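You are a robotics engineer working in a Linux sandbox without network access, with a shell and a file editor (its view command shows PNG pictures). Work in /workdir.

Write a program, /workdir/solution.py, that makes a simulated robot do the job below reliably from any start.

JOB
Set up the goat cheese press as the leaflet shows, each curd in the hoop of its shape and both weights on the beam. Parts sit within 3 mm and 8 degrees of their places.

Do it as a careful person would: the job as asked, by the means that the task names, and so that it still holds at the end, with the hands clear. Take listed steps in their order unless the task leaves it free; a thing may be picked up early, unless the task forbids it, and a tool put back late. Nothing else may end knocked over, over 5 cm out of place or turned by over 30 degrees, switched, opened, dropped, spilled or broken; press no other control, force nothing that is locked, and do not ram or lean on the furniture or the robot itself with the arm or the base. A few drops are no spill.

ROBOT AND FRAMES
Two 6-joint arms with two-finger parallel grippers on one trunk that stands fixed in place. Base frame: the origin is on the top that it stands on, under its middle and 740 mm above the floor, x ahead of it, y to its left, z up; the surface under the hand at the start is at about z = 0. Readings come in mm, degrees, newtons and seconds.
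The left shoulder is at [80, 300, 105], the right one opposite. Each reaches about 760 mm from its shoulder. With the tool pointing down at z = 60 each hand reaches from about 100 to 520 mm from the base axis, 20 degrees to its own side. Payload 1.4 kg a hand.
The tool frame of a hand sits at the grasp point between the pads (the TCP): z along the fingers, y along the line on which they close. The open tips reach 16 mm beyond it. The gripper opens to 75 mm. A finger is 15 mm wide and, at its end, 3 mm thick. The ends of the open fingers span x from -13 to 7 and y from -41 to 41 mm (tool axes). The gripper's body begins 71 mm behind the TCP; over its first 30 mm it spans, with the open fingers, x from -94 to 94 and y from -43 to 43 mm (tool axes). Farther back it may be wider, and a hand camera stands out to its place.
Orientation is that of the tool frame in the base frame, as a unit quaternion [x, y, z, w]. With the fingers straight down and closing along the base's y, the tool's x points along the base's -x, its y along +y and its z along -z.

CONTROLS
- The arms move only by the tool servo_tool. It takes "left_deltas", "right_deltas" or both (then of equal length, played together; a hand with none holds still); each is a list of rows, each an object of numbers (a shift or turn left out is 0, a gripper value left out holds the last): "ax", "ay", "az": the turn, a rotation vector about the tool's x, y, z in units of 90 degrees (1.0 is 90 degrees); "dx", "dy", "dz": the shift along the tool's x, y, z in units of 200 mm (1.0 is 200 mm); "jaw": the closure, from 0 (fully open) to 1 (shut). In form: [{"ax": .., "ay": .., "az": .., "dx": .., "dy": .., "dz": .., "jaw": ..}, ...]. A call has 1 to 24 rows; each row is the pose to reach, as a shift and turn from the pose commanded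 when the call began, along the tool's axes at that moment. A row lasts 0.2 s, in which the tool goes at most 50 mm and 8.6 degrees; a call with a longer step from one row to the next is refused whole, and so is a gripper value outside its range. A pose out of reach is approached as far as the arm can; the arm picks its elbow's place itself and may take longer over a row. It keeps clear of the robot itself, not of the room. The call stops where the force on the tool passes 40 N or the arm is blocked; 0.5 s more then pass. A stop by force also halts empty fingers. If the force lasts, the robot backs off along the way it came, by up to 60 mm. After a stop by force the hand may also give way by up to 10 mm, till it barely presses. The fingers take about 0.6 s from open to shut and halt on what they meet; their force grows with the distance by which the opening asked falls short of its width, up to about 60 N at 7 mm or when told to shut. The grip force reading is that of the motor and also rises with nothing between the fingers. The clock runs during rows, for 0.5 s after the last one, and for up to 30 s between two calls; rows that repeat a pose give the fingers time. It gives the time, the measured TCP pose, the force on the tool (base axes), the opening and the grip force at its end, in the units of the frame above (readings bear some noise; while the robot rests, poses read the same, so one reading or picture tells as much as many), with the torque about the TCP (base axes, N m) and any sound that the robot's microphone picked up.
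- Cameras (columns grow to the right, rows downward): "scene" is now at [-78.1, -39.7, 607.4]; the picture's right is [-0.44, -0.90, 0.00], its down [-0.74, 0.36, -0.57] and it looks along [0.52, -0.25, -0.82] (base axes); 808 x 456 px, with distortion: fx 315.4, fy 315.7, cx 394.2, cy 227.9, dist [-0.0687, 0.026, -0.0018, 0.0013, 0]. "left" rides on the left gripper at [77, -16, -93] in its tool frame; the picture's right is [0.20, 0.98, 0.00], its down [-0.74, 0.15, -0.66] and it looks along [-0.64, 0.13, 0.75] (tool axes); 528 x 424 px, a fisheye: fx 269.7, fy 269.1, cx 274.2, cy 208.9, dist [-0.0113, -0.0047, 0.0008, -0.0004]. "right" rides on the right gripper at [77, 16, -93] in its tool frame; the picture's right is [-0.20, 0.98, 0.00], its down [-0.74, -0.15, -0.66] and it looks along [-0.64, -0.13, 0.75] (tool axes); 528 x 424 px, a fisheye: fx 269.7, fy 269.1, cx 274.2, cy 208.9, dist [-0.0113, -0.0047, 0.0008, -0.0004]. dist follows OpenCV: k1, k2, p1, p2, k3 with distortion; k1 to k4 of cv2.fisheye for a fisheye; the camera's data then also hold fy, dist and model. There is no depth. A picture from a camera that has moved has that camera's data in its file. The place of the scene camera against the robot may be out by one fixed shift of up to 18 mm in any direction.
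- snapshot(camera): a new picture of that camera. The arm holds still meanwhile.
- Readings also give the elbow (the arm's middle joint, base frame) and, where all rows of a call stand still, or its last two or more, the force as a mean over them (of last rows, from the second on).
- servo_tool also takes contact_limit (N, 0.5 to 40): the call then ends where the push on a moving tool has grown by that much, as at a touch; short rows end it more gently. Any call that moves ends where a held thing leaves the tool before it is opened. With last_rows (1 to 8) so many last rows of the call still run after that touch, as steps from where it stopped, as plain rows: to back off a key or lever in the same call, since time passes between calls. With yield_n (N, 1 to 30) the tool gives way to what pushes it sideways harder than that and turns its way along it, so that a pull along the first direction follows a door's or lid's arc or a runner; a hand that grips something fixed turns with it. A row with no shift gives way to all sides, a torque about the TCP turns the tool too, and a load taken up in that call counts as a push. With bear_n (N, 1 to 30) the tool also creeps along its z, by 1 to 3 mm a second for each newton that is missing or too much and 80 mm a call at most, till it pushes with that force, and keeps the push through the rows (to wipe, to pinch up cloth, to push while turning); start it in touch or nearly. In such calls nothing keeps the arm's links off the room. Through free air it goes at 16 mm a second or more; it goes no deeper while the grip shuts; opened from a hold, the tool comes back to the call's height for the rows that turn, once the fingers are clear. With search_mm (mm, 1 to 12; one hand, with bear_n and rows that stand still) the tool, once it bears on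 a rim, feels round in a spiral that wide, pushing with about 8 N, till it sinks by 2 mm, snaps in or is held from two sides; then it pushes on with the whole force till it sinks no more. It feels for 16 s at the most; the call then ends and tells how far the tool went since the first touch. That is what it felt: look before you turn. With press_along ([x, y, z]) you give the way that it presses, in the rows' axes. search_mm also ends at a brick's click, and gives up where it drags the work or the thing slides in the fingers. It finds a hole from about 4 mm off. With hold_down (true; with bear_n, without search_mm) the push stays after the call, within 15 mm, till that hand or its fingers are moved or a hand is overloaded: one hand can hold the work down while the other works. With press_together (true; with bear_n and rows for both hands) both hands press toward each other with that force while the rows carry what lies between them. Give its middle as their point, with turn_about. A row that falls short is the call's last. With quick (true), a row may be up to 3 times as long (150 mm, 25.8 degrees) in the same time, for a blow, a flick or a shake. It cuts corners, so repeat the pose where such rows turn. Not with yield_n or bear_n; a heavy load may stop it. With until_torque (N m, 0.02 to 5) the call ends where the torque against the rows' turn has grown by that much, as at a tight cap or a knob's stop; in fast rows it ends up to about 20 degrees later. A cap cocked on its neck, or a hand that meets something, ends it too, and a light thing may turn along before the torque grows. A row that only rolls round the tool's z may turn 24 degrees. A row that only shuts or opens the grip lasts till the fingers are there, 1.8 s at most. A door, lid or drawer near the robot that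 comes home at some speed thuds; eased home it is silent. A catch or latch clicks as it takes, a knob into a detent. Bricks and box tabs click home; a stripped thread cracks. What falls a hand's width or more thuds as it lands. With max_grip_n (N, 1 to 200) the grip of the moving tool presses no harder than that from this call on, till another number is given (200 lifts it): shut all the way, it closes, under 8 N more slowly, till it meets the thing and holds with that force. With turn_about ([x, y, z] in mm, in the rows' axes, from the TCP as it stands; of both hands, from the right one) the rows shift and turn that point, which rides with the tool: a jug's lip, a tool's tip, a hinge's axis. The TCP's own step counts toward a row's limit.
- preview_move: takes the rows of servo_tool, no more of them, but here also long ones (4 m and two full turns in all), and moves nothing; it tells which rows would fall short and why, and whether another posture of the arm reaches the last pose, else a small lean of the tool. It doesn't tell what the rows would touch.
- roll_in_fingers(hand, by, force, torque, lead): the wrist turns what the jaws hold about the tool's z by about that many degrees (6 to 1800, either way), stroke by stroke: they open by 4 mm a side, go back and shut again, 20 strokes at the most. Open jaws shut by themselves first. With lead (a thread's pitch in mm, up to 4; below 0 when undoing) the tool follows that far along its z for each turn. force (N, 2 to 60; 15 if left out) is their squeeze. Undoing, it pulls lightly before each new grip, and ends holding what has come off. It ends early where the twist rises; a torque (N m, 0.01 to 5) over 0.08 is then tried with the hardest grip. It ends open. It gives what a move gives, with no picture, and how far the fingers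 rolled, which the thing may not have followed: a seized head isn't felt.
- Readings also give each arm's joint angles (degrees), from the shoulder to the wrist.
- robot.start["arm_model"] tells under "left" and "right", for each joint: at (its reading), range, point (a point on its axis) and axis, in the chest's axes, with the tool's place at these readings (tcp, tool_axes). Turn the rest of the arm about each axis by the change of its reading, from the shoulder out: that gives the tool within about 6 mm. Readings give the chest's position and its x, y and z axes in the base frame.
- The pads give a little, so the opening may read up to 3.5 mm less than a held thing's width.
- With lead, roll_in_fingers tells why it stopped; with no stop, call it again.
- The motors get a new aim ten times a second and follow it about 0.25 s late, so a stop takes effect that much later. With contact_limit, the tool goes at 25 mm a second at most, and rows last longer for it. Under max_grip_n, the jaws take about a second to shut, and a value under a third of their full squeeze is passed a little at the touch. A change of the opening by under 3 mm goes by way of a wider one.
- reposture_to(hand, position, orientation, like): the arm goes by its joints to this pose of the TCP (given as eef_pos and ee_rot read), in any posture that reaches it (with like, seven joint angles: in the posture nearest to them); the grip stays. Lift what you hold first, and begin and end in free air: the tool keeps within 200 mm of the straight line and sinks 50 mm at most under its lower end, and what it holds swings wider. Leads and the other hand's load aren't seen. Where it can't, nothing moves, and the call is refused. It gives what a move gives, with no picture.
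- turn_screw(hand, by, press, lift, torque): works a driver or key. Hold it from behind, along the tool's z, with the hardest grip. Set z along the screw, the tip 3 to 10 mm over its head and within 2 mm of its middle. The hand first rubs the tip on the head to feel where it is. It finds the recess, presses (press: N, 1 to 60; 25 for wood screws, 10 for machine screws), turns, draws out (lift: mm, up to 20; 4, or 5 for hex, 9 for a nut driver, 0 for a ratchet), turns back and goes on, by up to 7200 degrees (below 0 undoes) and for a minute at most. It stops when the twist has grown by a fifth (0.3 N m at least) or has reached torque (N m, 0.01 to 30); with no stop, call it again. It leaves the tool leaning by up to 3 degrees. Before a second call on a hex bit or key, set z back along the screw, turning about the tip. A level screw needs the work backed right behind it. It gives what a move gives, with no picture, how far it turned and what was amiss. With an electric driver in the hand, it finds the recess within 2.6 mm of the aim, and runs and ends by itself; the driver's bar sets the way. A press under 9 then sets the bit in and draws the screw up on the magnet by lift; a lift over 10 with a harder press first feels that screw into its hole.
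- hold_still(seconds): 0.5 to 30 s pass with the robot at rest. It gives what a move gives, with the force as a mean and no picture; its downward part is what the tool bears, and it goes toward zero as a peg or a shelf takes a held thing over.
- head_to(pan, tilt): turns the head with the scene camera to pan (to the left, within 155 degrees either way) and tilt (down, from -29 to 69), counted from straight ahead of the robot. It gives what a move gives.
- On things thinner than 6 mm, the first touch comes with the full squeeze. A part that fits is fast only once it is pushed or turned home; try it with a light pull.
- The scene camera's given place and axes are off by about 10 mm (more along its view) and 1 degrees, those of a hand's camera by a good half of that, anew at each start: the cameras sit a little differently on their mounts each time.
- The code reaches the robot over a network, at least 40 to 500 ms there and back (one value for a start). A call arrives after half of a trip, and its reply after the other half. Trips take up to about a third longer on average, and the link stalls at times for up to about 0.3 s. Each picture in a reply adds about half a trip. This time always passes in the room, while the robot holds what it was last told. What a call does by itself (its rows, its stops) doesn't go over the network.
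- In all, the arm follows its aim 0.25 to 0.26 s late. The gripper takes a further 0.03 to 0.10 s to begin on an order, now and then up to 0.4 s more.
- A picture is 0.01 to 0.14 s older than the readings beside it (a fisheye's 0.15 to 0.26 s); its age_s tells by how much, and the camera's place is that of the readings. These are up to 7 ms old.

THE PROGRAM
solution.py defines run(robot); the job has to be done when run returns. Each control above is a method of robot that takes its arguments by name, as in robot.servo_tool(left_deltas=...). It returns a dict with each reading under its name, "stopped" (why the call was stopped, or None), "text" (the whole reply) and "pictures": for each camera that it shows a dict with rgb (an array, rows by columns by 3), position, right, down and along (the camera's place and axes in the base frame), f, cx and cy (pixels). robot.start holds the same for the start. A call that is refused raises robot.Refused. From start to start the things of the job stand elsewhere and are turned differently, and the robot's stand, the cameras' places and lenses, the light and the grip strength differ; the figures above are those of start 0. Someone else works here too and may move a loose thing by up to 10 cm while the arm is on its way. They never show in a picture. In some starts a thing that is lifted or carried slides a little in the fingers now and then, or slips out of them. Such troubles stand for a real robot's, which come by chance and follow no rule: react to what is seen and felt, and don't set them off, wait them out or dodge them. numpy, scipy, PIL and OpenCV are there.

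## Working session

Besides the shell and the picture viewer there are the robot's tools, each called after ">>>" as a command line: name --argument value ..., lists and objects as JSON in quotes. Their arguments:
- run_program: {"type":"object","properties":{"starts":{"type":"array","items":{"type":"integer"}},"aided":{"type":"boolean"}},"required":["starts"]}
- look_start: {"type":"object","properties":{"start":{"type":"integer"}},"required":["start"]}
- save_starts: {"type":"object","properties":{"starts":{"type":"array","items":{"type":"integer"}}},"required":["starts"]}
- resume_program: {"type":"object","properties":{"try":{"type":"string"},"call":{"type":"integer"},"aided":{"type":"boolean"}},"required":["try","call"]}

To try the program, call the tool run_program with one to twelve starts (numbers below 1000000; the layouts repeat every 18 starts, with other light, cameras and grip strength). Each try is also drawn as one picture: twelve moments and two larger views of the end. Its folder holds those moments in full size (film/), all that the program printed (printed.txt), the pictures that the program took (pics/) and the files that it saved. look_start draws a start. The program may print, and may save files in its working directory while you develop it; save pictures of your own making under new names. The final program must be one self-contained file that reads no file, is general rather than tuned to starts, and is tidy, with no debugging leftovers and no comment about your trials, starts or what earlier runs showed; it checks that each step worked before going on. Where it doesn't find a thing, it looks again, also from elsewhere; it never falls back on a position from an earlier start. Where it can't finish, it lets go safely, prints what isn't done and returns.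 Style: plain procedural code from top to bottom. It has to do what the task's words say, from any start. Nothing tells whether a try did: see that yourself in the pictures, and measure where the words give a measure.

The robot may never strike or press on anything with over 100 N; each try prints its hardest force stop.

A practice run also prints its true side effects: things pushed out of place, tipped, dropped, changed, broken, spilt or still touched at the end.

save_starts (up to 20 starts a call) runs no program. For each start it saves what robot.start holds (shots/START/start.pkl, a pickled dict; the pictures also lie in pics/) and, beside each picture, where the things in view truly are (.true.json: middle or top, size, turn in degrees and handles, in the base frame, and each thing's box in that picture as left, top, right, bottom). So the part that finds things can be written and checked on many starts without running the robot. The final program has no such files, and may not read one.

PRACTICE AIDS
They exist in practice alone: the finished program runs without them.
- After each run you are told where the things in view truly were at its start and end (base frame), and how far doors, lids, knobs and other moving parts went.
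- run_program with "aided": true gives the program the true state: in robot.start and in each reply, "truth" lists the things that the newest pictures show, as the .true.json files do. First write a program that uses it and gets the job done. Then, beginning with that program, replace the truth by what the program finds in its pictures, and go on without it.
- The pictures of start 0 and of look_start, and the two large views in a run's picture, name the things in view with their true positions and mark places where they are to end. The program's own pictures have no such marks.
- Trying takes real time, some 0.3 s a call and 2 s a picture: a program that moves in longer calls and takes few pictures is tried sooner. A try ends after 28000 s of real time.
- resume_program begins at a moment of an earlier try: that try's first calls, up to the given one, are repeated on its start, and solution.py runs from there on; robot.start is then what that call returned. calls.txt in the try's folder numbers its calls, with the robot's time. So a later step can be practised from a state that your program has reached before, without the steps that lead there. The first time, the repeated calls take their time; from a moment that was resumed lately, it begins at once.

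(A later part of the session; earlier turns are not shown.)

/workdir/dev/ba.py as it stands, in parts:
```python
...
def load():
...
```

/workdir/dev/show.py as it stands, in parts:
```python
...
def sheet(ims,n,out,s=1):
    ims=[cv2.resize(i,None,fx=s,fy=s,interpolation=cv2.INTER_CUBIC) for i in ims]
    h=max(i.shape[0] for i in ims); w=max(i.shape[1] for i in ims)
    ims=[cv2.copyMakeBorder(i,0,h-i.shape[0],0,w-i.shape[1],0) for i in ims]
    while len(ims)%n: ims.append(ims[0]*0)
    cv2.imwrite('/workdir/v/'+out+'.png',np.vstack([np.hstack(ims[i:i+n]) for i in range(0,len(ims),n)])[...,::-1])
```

```bash
cd /workdir; cat dev/vis0.py dev/vis1.py dev/fing.py dev/show.py
```

```text
import numpy as np, cv2
from kin import *
def camT(p): 
    R=Rot.from_matrix(np.array([p['right'],p['down'],p['along']]).T).as_matrix(); return mk(R,p['position'])
def inv(T): return mk(T[:3,:3].T,-T[:3,:3].T@T[:3,3])
def app(T,P): return P@T[:3,:3].T+T[:3,3]
def proj(p,X):
    d=p['dist']
    if p['model']=='fisheye':
        r=np.hypot(X[...,0],X[...,1])+1e-9; t=np.arctan2(r,X[...,2]); t2=t*t
        s=t*(1+t2*(d[0]+t2*(d[1]+t2*(d[2]+t2*d[3]))))/r; x=X[...,0]*s; y=X[...,1]*s
    else:
        z=np.maximum(X[...,2],1e-3); a=X[...,0]/z; b=X[...,1]/z; r2=a*a+b*b; k=1+r2*(d[0]+r2*(d[1]+r2*d[4]))
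        x=a*k+2*d[2]*a*b+d[3]*(r2+2*a*a); y=b*k+d[2]*(r2+2*b*b)+2*d[3]*a*b
    return np.stack([p['f']*x+p['cx'],p['fy']*y+p['cy']],-1)
def rays(p,uv):
    K=np.array([[p['f'],0,p['cx']],[0,p['fy'],p['cy']],[0,0,1]]); uv=np.asarray(uv,float).reshape(-1,1,2)
    n=(cv2.fisheye.undistortPoints if p['model']=='fisheye' else cv2.undistortPoints)(uv,K,np.asarray(p['dist'],float)).reshape(-1,2)
    n=np.c_[n,np.ones(len(n))]; return n/np.linalg.norm(n,axis=1)[:,None]
def outline(sh,o,n):
    """sh=(a,b,r): r<0 ellipse. returns points,normals"""
    a,b,r=sh
    if r<0:
        t=(np.arange(n)+.5)*2*np.pi/n; a+=o;b+=o
        N=np.c_[b*np.cos(t),a*np.sin(t)]; return np.c_[a*np.cos(t),b*np.sin(t)],N/np.linalg.norm(N,axis=1)[:,None]
    na,nb,nc=n; P=[];N=[]
    rr=max(r+o,0); A=a+o-rr; B=b+o-rr
    for k,(sx,sy) in enumerate([(1,1),(-1,1),(-1,-1),(1,-1)]):
        t=k*np.pi/2; m=nb if k%2==0 else na; u=(np.arange(m)+.5)/m*2-1
        nn=np.array([np.cos(t),np.sin(t)]); tt=np.array([-nn[1],nn[0]])
        P.append(nn*((a if k%2==0 else b)+o)+np.outer(u*(B if k%2==0 else A),tt)); N.append(np.tile(nn,(m,1)))
        t=t+(np.arange(nc)+.5)/max(nc,1)*np.pi/2; c=np.c_[np.cos(t),np.sin(t)]
        P.append([sx*A,sy*B]+rr*c); N.append(c)
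    return np.vstack(P),np.vstack(N)
class Model:
    def __init__(s): s.P=[];s.Tn=[];s.N1=[];s.N2=[];s.tag=[];s.solids=[];s.walls=[];s.names=[]
    def loft(s,name,sh,n,chain,c=(0,0),skip=()):
        """chain from bottom outside going up and inward; first and last entries only give directions"""
        ch=np.array(chain,float); d=np.diff(ch,axis=0); d/=np.linalg.norm(d,axis=1)[:,None]+1e-9; fn=np.c_[d[:,1],-d[:,0]]
        for i in range(1,len(ch)-1):
            P,N=outline(sh,ch[i,0],n); m=len(P); P3=np.c_[P+c,np.full(m,ch[i,1])]
            if i<len(ch)-2 and fn[i,0]>0.99 and ch[i+1,1]-ch[i,1]>5 and sh[2]!=0:
                Pd,Nd=outline(sh,ch[i,0],90 if sh[2]<0 else (1,1,16)); s.walls.append((Pd+c,Nd,ch[i,1],ch[i+1,1],len(s.names))); s.names.append(f'{name}s{i}')
            if i in skip: continue
            s.P.append(P3); s.Tn.append(np.c_[-N[:,1],N[:,0],np.zeros(m)])
            s.N1.append(np.c_[N*fn[i-1,0],np.full(m,fn[i-1,1])]); s.N2.append(np.c_[N*fn[i,0],np.full(m,fn[i,1])])
            s.tag.append(np.full(m,len(s.names))); s.names.append(f'{name}{i}')
    def solid(s,sh,o,z0,z1,c=(0,0),hole=None):
        def hp(sh,o):
            P,N=outline(sh,o,24 if sh[2]<0 else (1,1,3)); return N,((P+c)*N).sum(1)
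        s.solids.append((hp(sh,o-0.5),z0,z1-0.2,None if hole is None else hp(sh,hole+0.5)))
    def done(s):
        for k in('P','Tn','N1','N2'): setattr(s,k,np.vstack(getattr(s,k)))
        s.tag=np.concatenate(s.tag); return s
    def edges(s,C):
        """all candidate points for a camera at C (model frame): P, tangent, facing flag, tag"""
        V=C-s.P; V/=np.linalg.norm(V,axis=1)[:,None]; f1=(V*s.N1).sum(1); f2=(V*s.N2).sum(1)
        P=[s.P];T=[s.Tn];ok=[(np.maximum(f1,f2)>0.12)];tag=[s.tag]
        for Pd,Nd,z0,z1,t in s.walls:
            f=((C[:2]-Pd)*Nd).sum(1); g=np.roll(f,-1); m=16 if z1-z0>80 else 6 if z1-z0>18.3 else 2; z=z0+(z1-z0)*(np.arange(m)+1)/(m+1)
            for sg in(1,-1):
                i=np.nonzero((sg*f>0)&(sg*g<=0))[0]; good=len(i)==1; i=i[0] if good else 0
                w=f[i]/(f[i]-g[i]) if good else 0; p=Pd[i]*(1-w)+Pd[(i+1)%len(f)]*w
                P.append(np.c_[np.tile(p,(m,1)),z]); T.append(np.tile([0,0,sg*1.],(m,1))); ok.append(np.full(m,good)); tag.append(np.full(m,t))
        return np.vstack(P),np.vstack(T),np.concatenate(ok),np.concatenate(tag)
    def hides(s,P,C):
        D=C-P; out=np.zeros(len(P),bool)
        def span(h):
            N,d=h; a=D[:,:2]@N.T; b=d-P[:,:2]@N.T; t=b/np.where(np.abs(a)<1e-9,1e-9,a)
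            return np.where(a<0,t,-9).max(1),np.where(a>=0,t,9).min(1)
        for h,z0,z1,hole in s.solids:
            ta,tb=(z0-P[:,2])/D[:,2],(z1-P[:,2])/D[:,2]; lo,hi=span(h)
            lo=np.maximum(np.maximum(lo,np.minimum(ta,tb)),0); hi=np.minimum(np.minimum(hi,np.maximum(ta,tb)),1); hit=hi>lo
            if hole is not None:
                l2,h2=span(hole); hit&=~((l2<=lo)&(h2>=hi))
            out|=hit
        return out
G=dict(bl=158,bw=60,bh=14,bc=1,rx=140,rr=5,rtip=4,rtr=3,colr=8,colh=3,px=84,py=54,pex=125,pey=25,pr=3,ph=6,
  tl=120.5,tw=50,tr=10,tt=2.5,th=15,tf=3,sx=76,sx2=76,ox=0,ri=1,ro=3.5,rh=2.5,
  R=28.5,oa=35,ob=22.5,sq=26,sr=10,fl=6,fc=1.5,bo=-4,bch=2,bcz=2,pt=15,hw=3,hh=50,co=-4,cc=2,ccz=2,ch=30,fo=-4,fh=10,fbc=1.5,kr=10,kh=40,
  ml=158,mw=24,mh=18,hx=140,hr=6,gx=38,gr=4,gh=40,wr=27.5,wh=31,whr=6,wc=0.7,hp=7.5,hd=1)
def models(g):
    g=type('g',(),g); M={}
    C=lambda r:(r,r,-1)
    m=Model(); sh=(g.bl,g.bw,0); m.loft('slab',sh,(50,20,0),[(-9,g.z1),(0,g.z1),(0,g.bh),(-9,g.bh)]); m.solid(sh,0,0,g.bh)
    for sx in(1,-1):
        c=(sx*g.rx,0); m.loft('rod',C(g.rr),12,[(3,g.bh+g.colh),(0,g.bh+g.colh),(0,152-g.rtip),(g.rtr-g.rr,152),(-g.rr,152)],c,skip=(1,2)); m.solid(C(g.rr),0,0,151,c)
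        m.loft('collar',C(g.colr),12,[(-3,g.bh),(0,g.bh),(0,g.bh+g.colh),(-3,g.bh+g.colh)],c,skip=(2,))
    for c in[(g.px,g.py),(-g.px,g.py),(g.px,-g.py),(-g.px,-g.py),(g.pex,g.pey),(-g.pex,-g.pey)]:
        m.loft('pin',C(g.pr),8,[(-1,g.bh),(0,g.bh),(0,g.bh+g.ph),(-1,g.bh+g.ph)],c,skip=(1,2,))
    M['cheese press base']=m.done()
    S={'round':(C(g.R),36),'oval':((g.oa,g.ob,-1),36),'square':((g.sq,g.sq,g.sr),(6,6,3))}
    m=Model(); sh=(g.tl,g.tw,g.tr); m.loft('rim',sh,(36,14,3),[(-9,g.z2),(0,g.z2),(0,g.th),(-g.tt,g.th),(-g.tt,g.tf),(-9,g.tf)]); m.solid(sh,0,0,g.th,hole=-g.tt); m.solid(sh,0,0,g.tf)
    for k,x in(('round',-g.sx),('oval',g.ox),('square',g.sx2)):
        m.loft('ring',*S[k],[(9,g.tf),(g.ro,g.tf),(g.ro,g.tf+g.rh),(g.ri,g.tf+g.rh),(g.ri,g.tf),(-9,g.tf)],(x,0),skip=())
    M['whey tray']=m.done()
    for k,(sh,n) in S.items():
        m=Model(); m.loft('pl',sh,n,[(-9,g.fc-2),(-2,g.fc-2),(0,g.fc),(0,g.fl),(g.bo,g.fl),(g.bo,g.pt-g.bcz),(g.bo-g.bch,g.pt),(-15,g.pt)],skip=(1,)); m.solid(sh,0,0,g.fl); m.solid(sh,g.bo,0,g.pt-g.bcz); m.solid(sh,g.bo-g.bch,0,g.pt)
        M[k+' drain plate']=m.done()
        m=Model(); m.loft('ho',sh,n,[(-9,g.z3),(0,g.z3),(0,g.hh),(-g.hw,g.hh),(-g.hw,g.z3),(0,g.z3)]); m.solid(sh,0,0,g.hh,hole=-g.hw); M[k+' cheese hoop']=m.done()
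        m=Model(); m.loft('cu',sh,n,[(-15,g.cb-2),(g.co-2,g.cb-2),(g.co,g.cb),(g.co,g.ccz),(g.co-g.cc,g.ch),(-15,g.ch)],skip=(1,)); m.solid(sh,g.co,0,g.ccz); m.solid(sh,g.co-g.cc,0,g.ch); M[k+' curd']=m.done()
        m=Model(); m.loft('fo',sh,n,[(-15,0),(g.fo-g.fbc,0),(g.fo,g.fbc),(g.fo,g.fh),(-15,g.fh)],skip=(1,)); m.solid(sh,g.fo,0,g.fh)
        m.loft('kn',C(g.kr),20,[(5,g.fh),(0,g.fh),(0,g.kh),(-5,g.kh)]); m.solid(C(g.kr),0,0,g.kh); M[k+' follower']=m.done()
    m=Model(); sh=(g.ml,g.mw,0); m.loft('be',sh,(50,8,0),[(-9,g.z4),(0,g.z4),(0,g.mh),(-9,g.mh)]); m.solid(sh,0,0,g.mh)
    for sx in(1,-1):
        m.loft('hole',C(g.hr),14,[(3,g.mh),(0,g.mh),(0,0)],(sx*g.hx,0))
        m.loft('peg',C(g.gr),10,[(3,g.mh),(0,g.mh),(0,g.gh),(-2,g.gh)],(sx*g.gx,0)); m.solid(C(g.gr),0,0,g.gh,(sx*g.gx,0))
    M['press beam']=m.done()
    m=Model(); m.loft('we',C(g.wr),36,[(-9,g.z5),(0,g.z5),(0,g.wh),(-9,g.wh)]); m.loft('wh',C(g.whr),14,[(3,g.wh),(0,g.wh),(0,0)]); m.solid(C(g.wr),0,0,g.wh); M['iron weight']=m.done()
    m=Model(); sh=(g.ow,g.ol,0); m.loft('bo',sh,(14,36,0),[(-9,g.z6),(0,g.z6),(0,8),(-9,8)]); m.solid(sh,0,0,8); M['curd board']=m.done()
    return M
RINGS=True
def flat(x,y,z,yaw): return mk(rv([0,0,np.radians(yaw)]),[x,y,z])
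def visible(M,objs,Tc,pic,mask=None):
    out=[]; Ci=[app(inv(T),Tc[:3,3]) for n,T in objs]; Ti=inv(Tc); H,W=pic['rgb'].shape[:2]
    for k,(n,T) in enumerate(objs):
        P,Tn,ok,tag=M[n].edges(Ci[k]); X=app(Ti@T,P); uv=proj(pic,X)
        ok=ok&(X[:,2]>0.3*np.linalg.norm(X,axis=1))&(uv[:,0]>3)&(uv[:,0]<W-4)&(uv[:,1]>3)&(uv[:,1]<H-4)
        idx=np.nonzero(ok)[0]
        if mask is not None: idx=idx[mask[uv[idx,1].round().astype(int),uv[idx,0].round().astype(int)]]
        for j,(n2,T2) in enumerate(objs):
            if len(idx): idx=idx[~M[n2].hides(app(inv(T2)@T,P[idx]),Ci[j])]
        t=proj(pic,app(Ti@T,P[idx]+0.1*Tn[idx]))-uv[idx]; t/=np.linalg.norm(t,axis=1)[:,None]+1e-12
        out.append(dict(idx=idx,P=P[idx],uv=uv[idx],n=np.c_[t[:,1],-t[:,0]],tag=tag[idx]))
    return out
def draw(pic,vis,s=2,g=0.7):
    im=pic['rgb']/np.percentile(pic['rgb'],99.7); im=(np.clip(im,0,1)**g*255).astype('uint8'); im=cv2.resize(im,None,fx=s,fy=s,interpolation=cv2.INTER_CUBIC)
    for v in vis:
        for u in v['uv']: cv2.circle(im,tuple(np.round(((u+.5)*s-.5)*16).astype(int)),14,(255,0,0),-1,cv2.LINE_AA,4)
    return im
from vis0 import *
from scipy.ndimage import map_coordinates
COL={'base':(.8,.78,.75),'tray':(.8,.78,.75),'plate':(.2,.38,.72),'hoop':(.8,.79,.77),'curd':(.88,.82,.62),'follower':(.8,.58,.36),'beam':(.8,.58,.36),'weight':(.14,.14,.15),'board':(.42,.27,.18)}
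TABLE=np.array([.36,.38,.39]); STEEL=np.array([.6,.6,.6])
def shade(nz): return np.where(nz>0,.62+.38*nz,.62+.3*nz)
FV=np.array([[6.8,2.9,15.9],[7.1,7.5,-11.4],[7.1,24.8,-52.7],[7,25,-66],[6.9,.3,16.9],[-4.8,0,15],[-39.6,.5,-23]])
X0=mk(Rot.from_matrix(np.array([[-0.2035,0.979,0],[-0.739,-0.1536,-0.6558],[-0.642,-0.1335,0.755]]).T).as_matrix(),[77.1,15.8,-93.2])
def fmask(p,X,o,pad=3):
    H,W=p['rgb'].shape[:2]; m=np.zeros((H,W),'u1')
    if p['model']!='fisheye': return m==0
    for s in(-1,1):
        for hull in([[7,3,16],[7,7.5,-11.4],[7,0,17],[-5,0,16],[-30,0,-12],[7,0,-12]],[[7,7.5,-11.4],[7,26,-53],[7,27,-72],[7,0,-72],[7,0,-11],[-30,0,-12],[-62,0,-48],[-62,20,-48]]):
            V=np.array(hull,float)*[1,s,1]+[0,s*o/2,0]; V=np.vstack([V]+[(V+np.roll(V,k,0))/2 for k in(1,2,3)])
            cv2.fillConvexPoly(m,cv2.convexHull(proj(p,app(inv(X),V)).round().astype('i4')),1)
    m[305:]=1; m=cv2.dilate(m,np.ones((2*pad+1,)*2,'u1'))
    yy,xx=np.mgrid[:H,:W]; m[np.hypot(xx-p['cx'],yy-p['cy'])>280]=1
    return m==0
def cast(model,P,C):
    D=C-P; L=np.linalg.norm(D,axis=1); hid=np.zeros(len(P),bool); tb=np.full(len(P),-1e3); top=np.ones(len(P))
    def span(h):
        N,d=h; a=D[:,:2]@N.T; b=d-P[:,:2]@N.T; t=b/np.where(np.abs(a)<1e-9,1e-9,a)
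        return np.where(a<0,t,-99).max(1),np.where(a>=0,t,99).min(1)
    for h,z0,z1,hole in model.solids:
        ta,tz=(z0-P[:,2])/D[:,2],(z1-P[:,2])/D[:,2]; lo,hi=span(h); zt=np.maximum(ta,tz)
        lo=np.maximum(lo,np.minimum(ta,tz)); hi=np.minimum(np.minimum(hi,zt),1)
        if hole is not None:
            l2,h2=span(hole); hi=np.where((h2>=hi)&(l2<hi),l2,hi)
        hit=hi>lo; hid|=hit&(hi*L>0.3); b=hit&(hi*L>tb); tb[b]=(hi*L)[b]; top[b]=(hi==zt)[b]
    return hid,tb,top
def edges2(m,C):
    P,T,ok,tag=m.edges(C); n=len(m.P); V=C-m.P; f1=(V*m.N1).sum(1)>0; f2=(V*m.N2).sum(1)>0
    # side A: face1 (lower), side B: face2 ; nan = background
    A=np.r_[np.where(f1,shade(m.N1[:,2]),np.nan),np.full(len(P)-n,np.nan)]; B=np.r_[np.where(f2,shade(m.N2[:,2]),np.nan),np.full(len(P)-n,.62)]
    # when only one face shows, it stays on its own side
    return P,T,ok,tag,A,B
def visible2(M,objs,Tc,pic,mask):
    Ti=inv(Tc); H,W=pic['rgb'].shape[:2]; out=[]; Ci=[app(inv(T),Tc[:3,3]) for n,T in objs]
    for k,(n,T) in enumerate(objs):
        m=M[n]; P,Tn,ok,tag,A,B=edges2(m,Ci[k]); X=app(Ti@T,P); uv=proj(pic,X)
        ok=ok&(X[:,2]>0.3*np.linalg.norm(X,axis=1))&(uv[:,0]>3)&(uv[:,0]<W-4)&(uv[:,1]>3)&(uv[:,1]<H-4)
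        idx=np.nonzero(ok)[0]; idx=idx[mask[uv[idx,1].round().astype(int),uv[idx,0].round().astype(int)]]
        bg=np.tile(TABLE,(len(idx),1)); tb=np.full(len(idx),-999.); hid=np.zeros(len(idx),bool)
        for j,(n2,T2) in enumerate(objs):
            if not len(idx): break
            h,t,top=cast(M[n2],app(inv(T2)@T,P[idx]),Ci[j]); hid|=h; b=t>tb; tb[b]=t[b]; bg[b]=np.outer(.62+.38*top[b],COL[n2.split()[-1]])
        idx=idx[~hid]; bg=bg[~hid]
        steel=np.array([x[:3] in('rod','pin','col','peg') for x in m.names])[tag[idx]]
        c=np.where(steel[:,None],STEEL,COL[n.split()[-1]])
        ca=np.where(np.isnan(A[idx,None]),bg,A[idx,None]*c); cb=np.where(np.isnan(B[idx,None]),bg,B[idx,None]*c)
        t=proj(pic,app(Ti@T,P[idx]+0.1*Tn[idx]))-uv[idx]; t/=np.linalg.norm(t,axis=1)[:,None]+1e-12
        out.append(dict(idx=idx,P=P[idx],uv=uv[idx],n=np.c_[t[:,1],-t[:,0]],tag=tag[idx],e=(cb-ca)/(ca+cb).mean(1)[:,None]*2,steel=steel))
    return out
def prep(p):
    im=p['rgb'].astype('f4'); return cv2.GaussianBlur(im,(0,0),.6)
def profile(im,uv,n,s):
    q=(uv[:,None]+n[:,None]*s[None,:,None]).astype('f4'); t=np.c_[-n[:,1],n[:,0]].astype('f4')[:,None]
    return sum(cv2.remap(im,q+t*k,None,cv2.INTER_LINEAR,borderMode=cv2.BORDER_REPLICATE) for k in(-1,0,1))/3
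def response(im,v,rng):
    s=np.arange(-rng-.75,rng+.76,.25); a=profile(im,v['uv'],v['n'],s); g=(a[:,6:]-a[:,:-6])/(a.mean((1,2))+8)[:,None,None]
    en=np.linalg.norm(v['e'],axis=1); return s[3:-3],(g*(v['e']/(en[:,None]+1e-6))[:,None]).sum(2),en
def measure(im,v,rng):
    s,r,en=response(im,v,rng); pk=(r[:,1:-1]>=r[:,2:])&(r[:,1:-1]>r[:,:-2])
    sc=np.where(pk,r[:,1:-1],0)*np.exp(-.5*(s[1:-1]/rng)**2*2); j=sc.argmax(1)+1; i=np.arange(len(j)); a,b,c=r[i,j-1],r[i,j],r[i,j+1]
    d=s[j]+.25*np.clip(.5*(a-c)/np.minimum(a-2*b+c,-1e-9),-.5,.5)
    return d,(sc.max(1)>0.02)*np.clip(b/.2,0,1)*(en>.12)
def coarse(im,pic,vis,Tc,span=.09,step=.006,roll=(-.06,-.03,0,.03,.06)):
    uv=np.vstack([v['uv'] for v in vis]); n=np.vstack([v['n'] for v in vis]); e=np.vstack([v['e'] for v in vis]); k=np.linalg.norm(e,axis=1)>.3
    uv,n,e=uv[k],n[k],e[k]; sel=np.random.default_rng(0).permutation(len(uv))[:300]; uv,n,e=uv[sel],n[sel],e[sel]; e=e/np.linalg.norm(e,axis=1)[:,None]
    b=cv2.GaussianBlur(np.log(im+8),(0,0),1.5); d=rays(pic,uv); g=np.arange(-span,span+1e-6,step)
    W=np.array([[a,c,r] for a in g for c in g for r in np.arange(-.06,.061,.012)]); Rm=Rot.from_rotvec(W).as_matrix()
    q=proj(pic,np.einsum('kji,nj->kni',Rm,d)).astype('f4'); n=n.astype('f4')
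    f=lambda z:cv2.remap(b,z,None,cv2.INTER_LINEAR,borderMode=cv2.BORDER_REPLICATE)
    sc=np.clip(((f(q+1.5*n)-f(q-1.5*n))*e).sum(2),-.1,.3).mean(1); return Tc@mk(Rm[sc.argmax()],[0,0,0]),sc.max()
from vis0 import *; import pickle; from show import *
from scipy.optimize import least_squares
from scipy.ndimage import map_coordinates
V0=np.array([[8,2.,14],[8,6,-15],[8,23,-52],[8,24,-66],[7,0,15],[-3,0,15],[-40,0,-40.]]) # tipouter knee shoulder corner tipinner tipfar farroot
SEG=[(0,1,.2,.85,8),(1,2,.1,.85,14),(0,4,.4,.6,1),(4,5,.25,.8,3),(5,6,.05,.8,16)]
def pts(V,o):
    P=[];T=[];k=[]
    for s in(-1,1):
        W=V*[1,s,1]+[0,s*o/2,0]
        for a,b,u0,u1,n in SEG:
            u=np.linspace(u0,u1,n) if n>1 else np.array([.5]); P.append(W[a]+np.outer(u,W[b]-W[a])); T.append(np.tile((W[b]-W[a])*s*(1 if b<4 else -1),(n,1)))
            k+=[(a<3 and b<4) or (a==0) or (o>50 or (s<0 and o>12 ))]*n
    return np.vstack(P),np.vstack(T),np.array(k)
D=[]
for si,f in enumerate(['005_start1','005_start2','005_start3']):
    for e in pickle.load(open(f'../runs/{f}/log.pkl','rb'))[:6]: D.append((si,e['pics']['right'],e['read']))
for i in [0]+list(range(4,18)):
    s=pickle.load(open(f'../shots/{i}/start.pkl','rb')); D.append((D[-1][0]+1,s['pictures']['right'],s))
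NS=D[-1][0]+1
X0=mk(Rot.from_matrix(np.array([[-0.2035,0.979,0],[-0.739,-0.1536,-0.6558],[-0.642,-0.1335,0.755]]).T).as_matrix(),[77.1,15.8,-93.2])
def cam(m): return mk(rv(m[3:]/100)@X0[:3,:3],X0[:3,3]+m[:3])
def uvn(p,X,V,o):
    P,T,k=pts(V,o); uv=proj(p,app(inv(X),P)); t=proj(p,app(inv(X),P+T*.001))-uv; t/=np.linalg.norm(t,axis=1)[:,None]
    return uv,np.c_[t[:,1],-t[:,0]],k
G_=[cv2.GaussianBlur(p['rgb'].astype('f4').mean(2),(0,0),.7) for _,p,_ in D]
V=V0.copy(); m=np.zeros((NS,6))
def prof(g,uv,n,s):
    q=uv[:,None]+n[:,None]*s[None,:,None]; return map_coordinates(g,[q[...,1],q[...,0]],order=1)
# coarse
for si in range(NS):
    i=[k for k,d in enumerate(D) if d[0]==si][0]; _,p,r=D[i]; best=-1e9
    for sc in(-6,-3,0,3,6):
        uv,n,k=uvn(p,cam(np.r_[X0[:3,2]*sc,0,0,0]),V,r['right_opening'])
        for du in range(-20,21,2):
            for dv in range(-20,21,2):
                a=np.log(prof(G_[i],uv+[du,dv],n,np.array([-2.5,2.5]))+5); c=np.clip(a[:,1]-a[:,0],-.5,.5).sum()
                if c>best: best=c; m[si,:3]=X0[:3,2]*sc-(X0[:3,0]*du+X0[:3,1]*dv)*115/270
for it,rng in enumerate([8,6,5,4,3,3,2,2,2]):
    obs=[]
    for (si,p,r),g in zip(D,G_):
        uv,n,k=uvn(p,cam(m[si]),V,r['right_opening']); s=np.arange(-rng-.5,rng+.6,.25); a=prof(g,uv,n,s); d=a[:,4:]-a[:,:-4]; j=d.argmax(1)
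        w=k*(d.max(1)>3)*(j>0)*(j<d.shape[1]-1); obs.append((uv+n*s[2:-2][j][:,None],n,w))
    def res(x):
        V=x[:21].reshape(7,3); m=x[21:].reshape(-1,6); out=[]
        for (si,p,r),(q,n,w) in zip(D,obs):
            uv,n2,_=uvn(p,cam(m[si]),V,r['right_opening']); out.append(((uv-q)*n2).sum(1)*w)
        return np.concatenate(out+[(m/[4,4,4,1,1,1]).ravel()*.3,m.mean(0)*5,((V-V0)*.05).ravel(),(V[4:,1]-V[4,1])*1,(V[1:5,0]-V[0,0])*1])
    x=np.r_[V.ravel(),m.ravel()]; r0=res(x); Jm=np.array([(res(x+1e-3*e)-r0)/1e-3 for e in np.eye(len(x))]).T
    no=sum(len(o[2]) for o in obs); dx=0*x
    for _ in range(6):
        w=1/(1+((r0+Jm@dx)/(rng*.25))**2); w[no:]=1; dx=-np.linalg.solve(Jm.T@(Jm*w[:,None]),Jm.T@(w*r0))
    x=x+dx; V=x[:21].reshape(7,3); m=x[21:].reshape(-1,6); r0=r0[:no]; print(it,np.median(np.abs(r0[r0!=0])))
print(V.round(1)); print(m.round(1)); print(m.std(0))
ims=[]
for i in(0,2,4,18,19,20):
    si,p,r=D[i]; uv,n,k=uvn(p,cam(m[si]),V,r['right_opening']); ims.append(draw(p,[dict(uv=uv[k])],1.3)[170:480,110:650])
sheet(ims,3,'a')
import pickle,cv2,numpy as np,sys
def bright(im,g=0.7):
    im=im/np.percentile(im,99.7); return (np.clip(im,0,1)**g*255).astype('uint8')
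def sheet(ims,n,out,s=1):
    ims=[cv2.resize(i,None,fx=s,fy=s,interpolation=cv2.INTER_CUBIC) for i in ims]
    h=max(i.shape[0] for i in ims); w=max(i.shape[1] for i in ims)
    ims=[cv2.copyMakeBorder(i,0,h-i.shape[0],0,w-i.shape[1],0) for i in ims]
    while len(ims)%n: ims.append(ims[0]*0)
    cv2.imwrite('/workdir/v/'+out+'.png',np.vstack([np.hstack(ims[i:i+n]) for i in range(0,len(ims),n)])[...,::-1])
```

```bash
cd /workdir; cat dev/lib0.py solution.py; cat dev/ba.py | head -80; ls shots/0 shots/0/pics; python3 -c "
import json,glob
f=glob.glob('shots/0/pics/*scene*true*')[0]; print(open(f).read()[:1500])"
```

```text
import numpy as np, pickle, time
from kin import *
from scipy.spatial.transform import Slerp
class Bot:
    def __init__(s,robot):
        s.r=robot; s.last=robot.start; s.log=[]; s.arm={h:Arm(robot.start,h) for h in('left','right')}
        s.truth=robot.start.get('truth')
    def T(s,h='right'):
        return mk(Rot.from_quat(s.last[h+'_ee_rot']).as_matrix(),s.last[h+'_eef_pos'])
    def q(s,h='right'): return np.radians(np.array(s.last[h+'_joint angles'])[J])
    def path(s,Ts,h='right',jaw=None,step=40,astep=7,settle=1,**kw):
        cur=s.T(h); pts=[]
        for G in Ts:
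            w=lg(cur[:3,:3].T@G[:3,:3]); d=G[:3,3]-cur[:3,3]
            n=int(max(1,np.ceil(np.linalg.norm(d)/step),np.ceil(np.degrees(np.linalg.norm(w))/astep)))
            pts+=[mk(cur[:3,:3]@rv(w*k/n),cur[:3,3]+d*k/n) for k in range(1,n+1)]; cur=G
        pts+=[cur]*settle
        ref=s.T(h)
        for i in range(0,len(pts),24):
            rows=[]
            for P in pts[i:i+24]:
                D=np.linalg.inv(ref)@P; w=lg(D[:3,:3])/(np.pi/2); d=D[:3,3]/200
                row=dict(zip(['ax','ay','az','dx','dy','dz'],map(float,np.r_[w,d])))
                if jaw is not None: row['jaw']=jaw
                rows.append(row)
            s.last=s.r.servo_tool(**{h+'_deltas':rows},**kw); ref=P
            if s.last['stopped']:
                print('STOP',s.last['stopped']); return s.last['stopped']
    def snap(s,label,cams=('right',)):
        e={'label':label,'read':{k:v for k,v in s.last.items() if k not in('pictures','text')},'pics':{}}
        for c in cams:
            r=s.r.snapshot(camera=c); e['pics'][c]=r['pictures'][c]; e['truth']=r.get('truth')
        s.log.append(e); return e
    def save(s): pickle.dump(s.log,open('log.pkl','wb'))
    def mintilt(s,p,yaw=None,h='right'):
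        b=s.arm[h].pt[0]; az=np.degrees(np.arctan2(p[1]-b[1],p[0]-b[0]))
        for t in range(0,76,3):
            T=lean(p,az if yaw is None else yaw,t,az)
            if s.arm[h].ik(T)[1]>4: return T
    def over(s,G,h='right',z=200,**kw):
        b=s.arm[h].pt[0]; C=s.T(h); a=C[:3,3]-b; g=G[:3,3]-b
        ra,rg=np.hypot(*a[:2]),np.hypot(*g[:2]); aa,ag=np.arctan2(a[1],a[0]),np.arctan2(g[1],g[0])
        Ts=[]
        for u in np.linspace(0,1,2+int(abs(ag-aa)/0.3)):
            r=min(ra+(rg-ra)*u,430); an=aa+(ag-aa)*u
            Ts.append(s.mintilt([b[0]+r*np.cos(an),b[1]+r*np.sin(an),z],h=h))
        return s.path(Ts+[G],h,**kw)
def lean(p,yaw,tilt,az):
    ax=np.array([np.sin(np.radians(az)),-np.cos(np.radians(az)),0])
    return mk(rv(ax*np.radians(tilt))@rv([0,0,np.radians(yaw)])@DOWN,p)
import sys; sys.path.insert(0,'/workdir/dev')
from lib0 import *
def run(robot):
    B=Bot(robot); rng=np.random.default_rng(1)
    B.truth=robot.start.get('truth')
    B.over(lean([350,-450,260],-30,50,-30),settle=2)
    for j in (0,0.25,0.5,0.75,1,0):
        B.path([B.T()],jaw=j,settle=4); B.snap('jaw')
    n=0
    while n<26:
        az=rng.uniform(-60,55); r=rng.uniform(200,440); z=rng.uniform(190,220)
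        p=[60+r*np.cos(np.radians(az)),-300+r*np.sin(np.radians(az)),z]
        T=lean(p,az+rng.uniform(-70,70),rng.uniform(8,30),az+rng.uniform(-20,20))
        if B.arm['right'].ik(T)[1]<3: continue
        B.over(T,z=205,settle=2); B.snap('rand'); n+=1
    c=[t for t in robot.start['truth'] if 'base' in t['name']][0]['centre']
    B.over(lean([c[0]+10,c[1],100],0,5,0),settle=2); B.snap('c')
    for d in ([20,0,0],[0,20,0],[0,0,20]):
        for sg in (1,-1):
            T=lean([c[0]+10,c[1],100],0,5,0); T2=T.copy(); T2[:3,3]+=sg*np.array(d)
            B.path([T2,T],settle=2); B.snap('c')
    for ax in ('dx','dy','dz'):
        for sg in (1,-1):
            out=[]
            for k in range(6):
                p0=B.T()
                B.last=robot.servo_tool(right_deltas=[{ax:sg/200}])
                D=np.linalg.inv(p0)@B.T(); out.append(np.round(D[:3,3],1).tolist())
            print(ax,sg,out)
            B.snap('c')
    B.save()
from vis1 import *; from show import *; import json,sys,vis0
import scipy.sparse as sp
MOUNT={0:[-5.9,-1.4,-1.6,.1,.6,.1],1:[-6,-1.3,3.1,-.2,-.3,.3],2:[2.3,4.7,7.7,.7,-.1,.6],3:[-.5,.9,2.5,.2,-.4,-.6]}
W2={0:(560,-330),1:(555,-385),2:None,3:None}
def load():
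    S={};D=[]
    for st,f in[(0,'004_start0'),(1,'005_start1'),(2,'005_start2'),(3,'005_start3')]:
        L=pickle.load(open(f'../runs/{f}/log.pkl','rb')); tr={}
        for e in L:
            for t in e['truth']: tr[t['name'],tuple(t['centre']) if 'weight' in t['name'] else 0]=t
        S[st]=[[t['name'],np.r_[t['centre'][:2],t['yaw']],t['foot_top_z'][0]] for t in tr.values() if 'board' not in t['name'] and 'leaf' not in t['name']]
        a=np.array(tr['oval curd',0]['centre'][:2])-tr['square curd',0]['centre'][:2]
        S[st].append(['curd board',np.r_[tr['round curd',0]['centre'][:2],np.degrees(np.arctan2(a[1],a[0]))-90],0])
        m=np.array(MOUNT[st]); X=mk(rv(m[3:]/100)@X0[:3,:3],X0[:3,3]+m[:3]+[1,0,-1.5])
        for e in L:
            if e['label'] in('jaw','grip'): continue
            p=e['pics']['right']; r=e['read']; Tr=mk(Rot.from_quat(r['right_ee_rot']).as_matrix(),r['right_eef_pos'])
            D.append(dict(st=st,p=p,r=r,Tr=Tr,X=X,T=Tr@X,label=e['label'],mask=fmask(p,X,75)))
    return S,D
def objs_of(S,st): return [(n,flat(x[0],x[1],z,x[2])) for n,x,z in S[st]]
def jac(p,Tc,T,v):
    Pw=app(T,v['P']); X=app(inv(Tc),Pw); u=proj(p,X)
    g=np.stack([((proj(p,X+.01*e)-u)*v['n']).sum(1)/.01 for e in np.eye(3)],1)
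    gw=g@Tc[:3,:3].T
    return np.c_[-g,-np.cross(X,g)],np.c_[gw[:,:2],np.cross(Pw-T[:3,3],gw)[:,2]*np.pi/180],gw@T[:3,:3]
if __name__=='__main__':
    S,D=load(); M=models(G); print({k:len(v) for k,v in S.items()})
    for d in D:
        im=prep(d['p']); ob=objs_of(S,d['st'])
        d['T'],sc=coarse(im,d['p'],visible2(M,ob,d['T'],d['p'],d['mask']),d['T'])
        for rng in(7,6,5,4,3):
            Js=[];rs=[];ws=[]
            for (n,T),v in zip(ob,visible2(M,ob,d['T'],d['p'],d['mask'])):
                if not len(v['P']): continue
                r,w=measure(im,v,rng); Js.append(jac(d['p'],d['T'],T,v)[0]); rs.append(r); ws.append(w)
            Jm=np.vstack(Js);r=np.concatenate(rs);w0=np.concatenate(ws); dx=np.zeros(6)
            for _ in range(5):
                w=w0/(1+((r-Jm@dx)/(rng/3))**2); dx=np.linalg.solve(Jm.T@(Jm*w[:,None])+np.diag([.1]*3+[100]*3),Jm.T@(w*r))
            d['T']=d['T']@mk(rv(dx[3:]),dx[:3])
        print(np.median(np.abs(r[w0>0])).round(2),end=' ')
    pickle.dump((S,[d['T'] for d in D],G),open('ba0.pkl','wb'))
    sheet([draw(D[i]['p'],visible2(M,objs_of(S,D[i]['st']),D[i]['T'],D[i]['p'],D[i]['mask']),1.5)[:450] for i in(3,6,9,19)],2,'a')
shots/0:
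pics
start.pkl

shots/0/pics:
000_left.json
000_left.png
000_left.true.json
000_right.json
000_right.png
000_right.true.json
000_scene.json
000_scene.png
000_scene.true.json
{"time_s": 0.0, "things": [{"name": "cheese press base", "centre": [310.0, -290.0, 76.0], "size": [316.0, 120.0, 152.0], "yaw": -96.0, "tilt": 0, "foot_top_z": [0.0, 152.0], "box": [348, 177, 468, 256]}, {"name": "whey tray", "centre": [452.0, -115.0, 8.0], "size": [241.0, 100.0, 15.0], "yaw": -89.0, "tilt": 0, "foot_top_z": [0.0, 15.0], "box": [279, 169, 381, 232]}, {"name": "round drain plate", "centre": [244.0, -54.0, 8.0], "size": [57.0, 57.0, 15.0], "yaw": -67.0, "tilt": 0, "foot_top_z": [0.0, 15.0], "box": [323, 264, 350, 290]}, {"name": "round cheese hoop", "centre": [137.0, -471.0, 25.0], "size": [57.0, 57.0, 50.0], "yaw": -114.0, "tilt": 0, "foot_top_z": [0.0, 50.0], "box": [513, 218, 546, 251]}, {"name": "round curd", "centre": [317.0, -724.0, 23.0], "size": [49.0, 49.0, 30.0], "yaw": -87.0, "tilt": 0, "foot_top_z": [8.0, 38.0], "box": [547, 142, 568, 162]}, {"name": "round follower", "centre": [337.0, 66.0, 20.0], "size": [49.0, 49.0, 40.0], "yaw": -71.0, "tilt": 0, "foot_top_z": [0.0, 40.0], "box": [258, 252, 283, 275]}, {"name": "oval drain plate", "centre": [239.0, -512.0, 8.0], "size": [70.0, 45.0, 15.0], "yaw": -73.0, "tilt": 0, "foot_top_z": [0.0, 15.0], "box": [509, 192, 523, 213]}, {"name": "oval cheese hoop", "centre": [231.0, 61.0, 25.0], "size": [70.0, 45.0, 50.0], "yaw": -82.0, "tilt": 0, "foot_top_z": [0.0, 50.0], "box": [261, 282, 303, 319]}, {"name": "oval curd", "centre": [402.0, -730.0, 23.0], "size": [61.0, 37.0, 30.0], "yaw": -103.0, "tilt": 0, "
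```

View /workdir/start0/pics/000_scene.png

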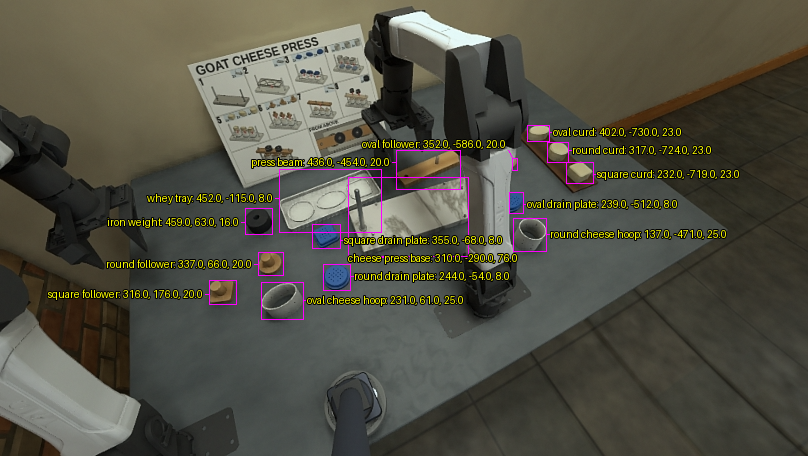

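```bash
cd /workdir/dev; python3 -c "
from show import *
ims=[]
for f,idx in (('005_start1',(7,9,12)),('005_start2',(8,10,13)),('005_start3',(11,14,32))):
    L=pickle.load(open(f'../runs/{f}/log.pkl','rb'))
    ims+=[L[i]['pics']['right']['rgb'] for i in idx]
sheet(ims,3,'a')
ims=[pickle.load(open(f'../shots/{i}/start.pkl','rb'))['pictures']['scene']['rgb'] for i in (1,2,3,5)]
sheet(ims,2,'b')
"
```

```text
(no output)
```

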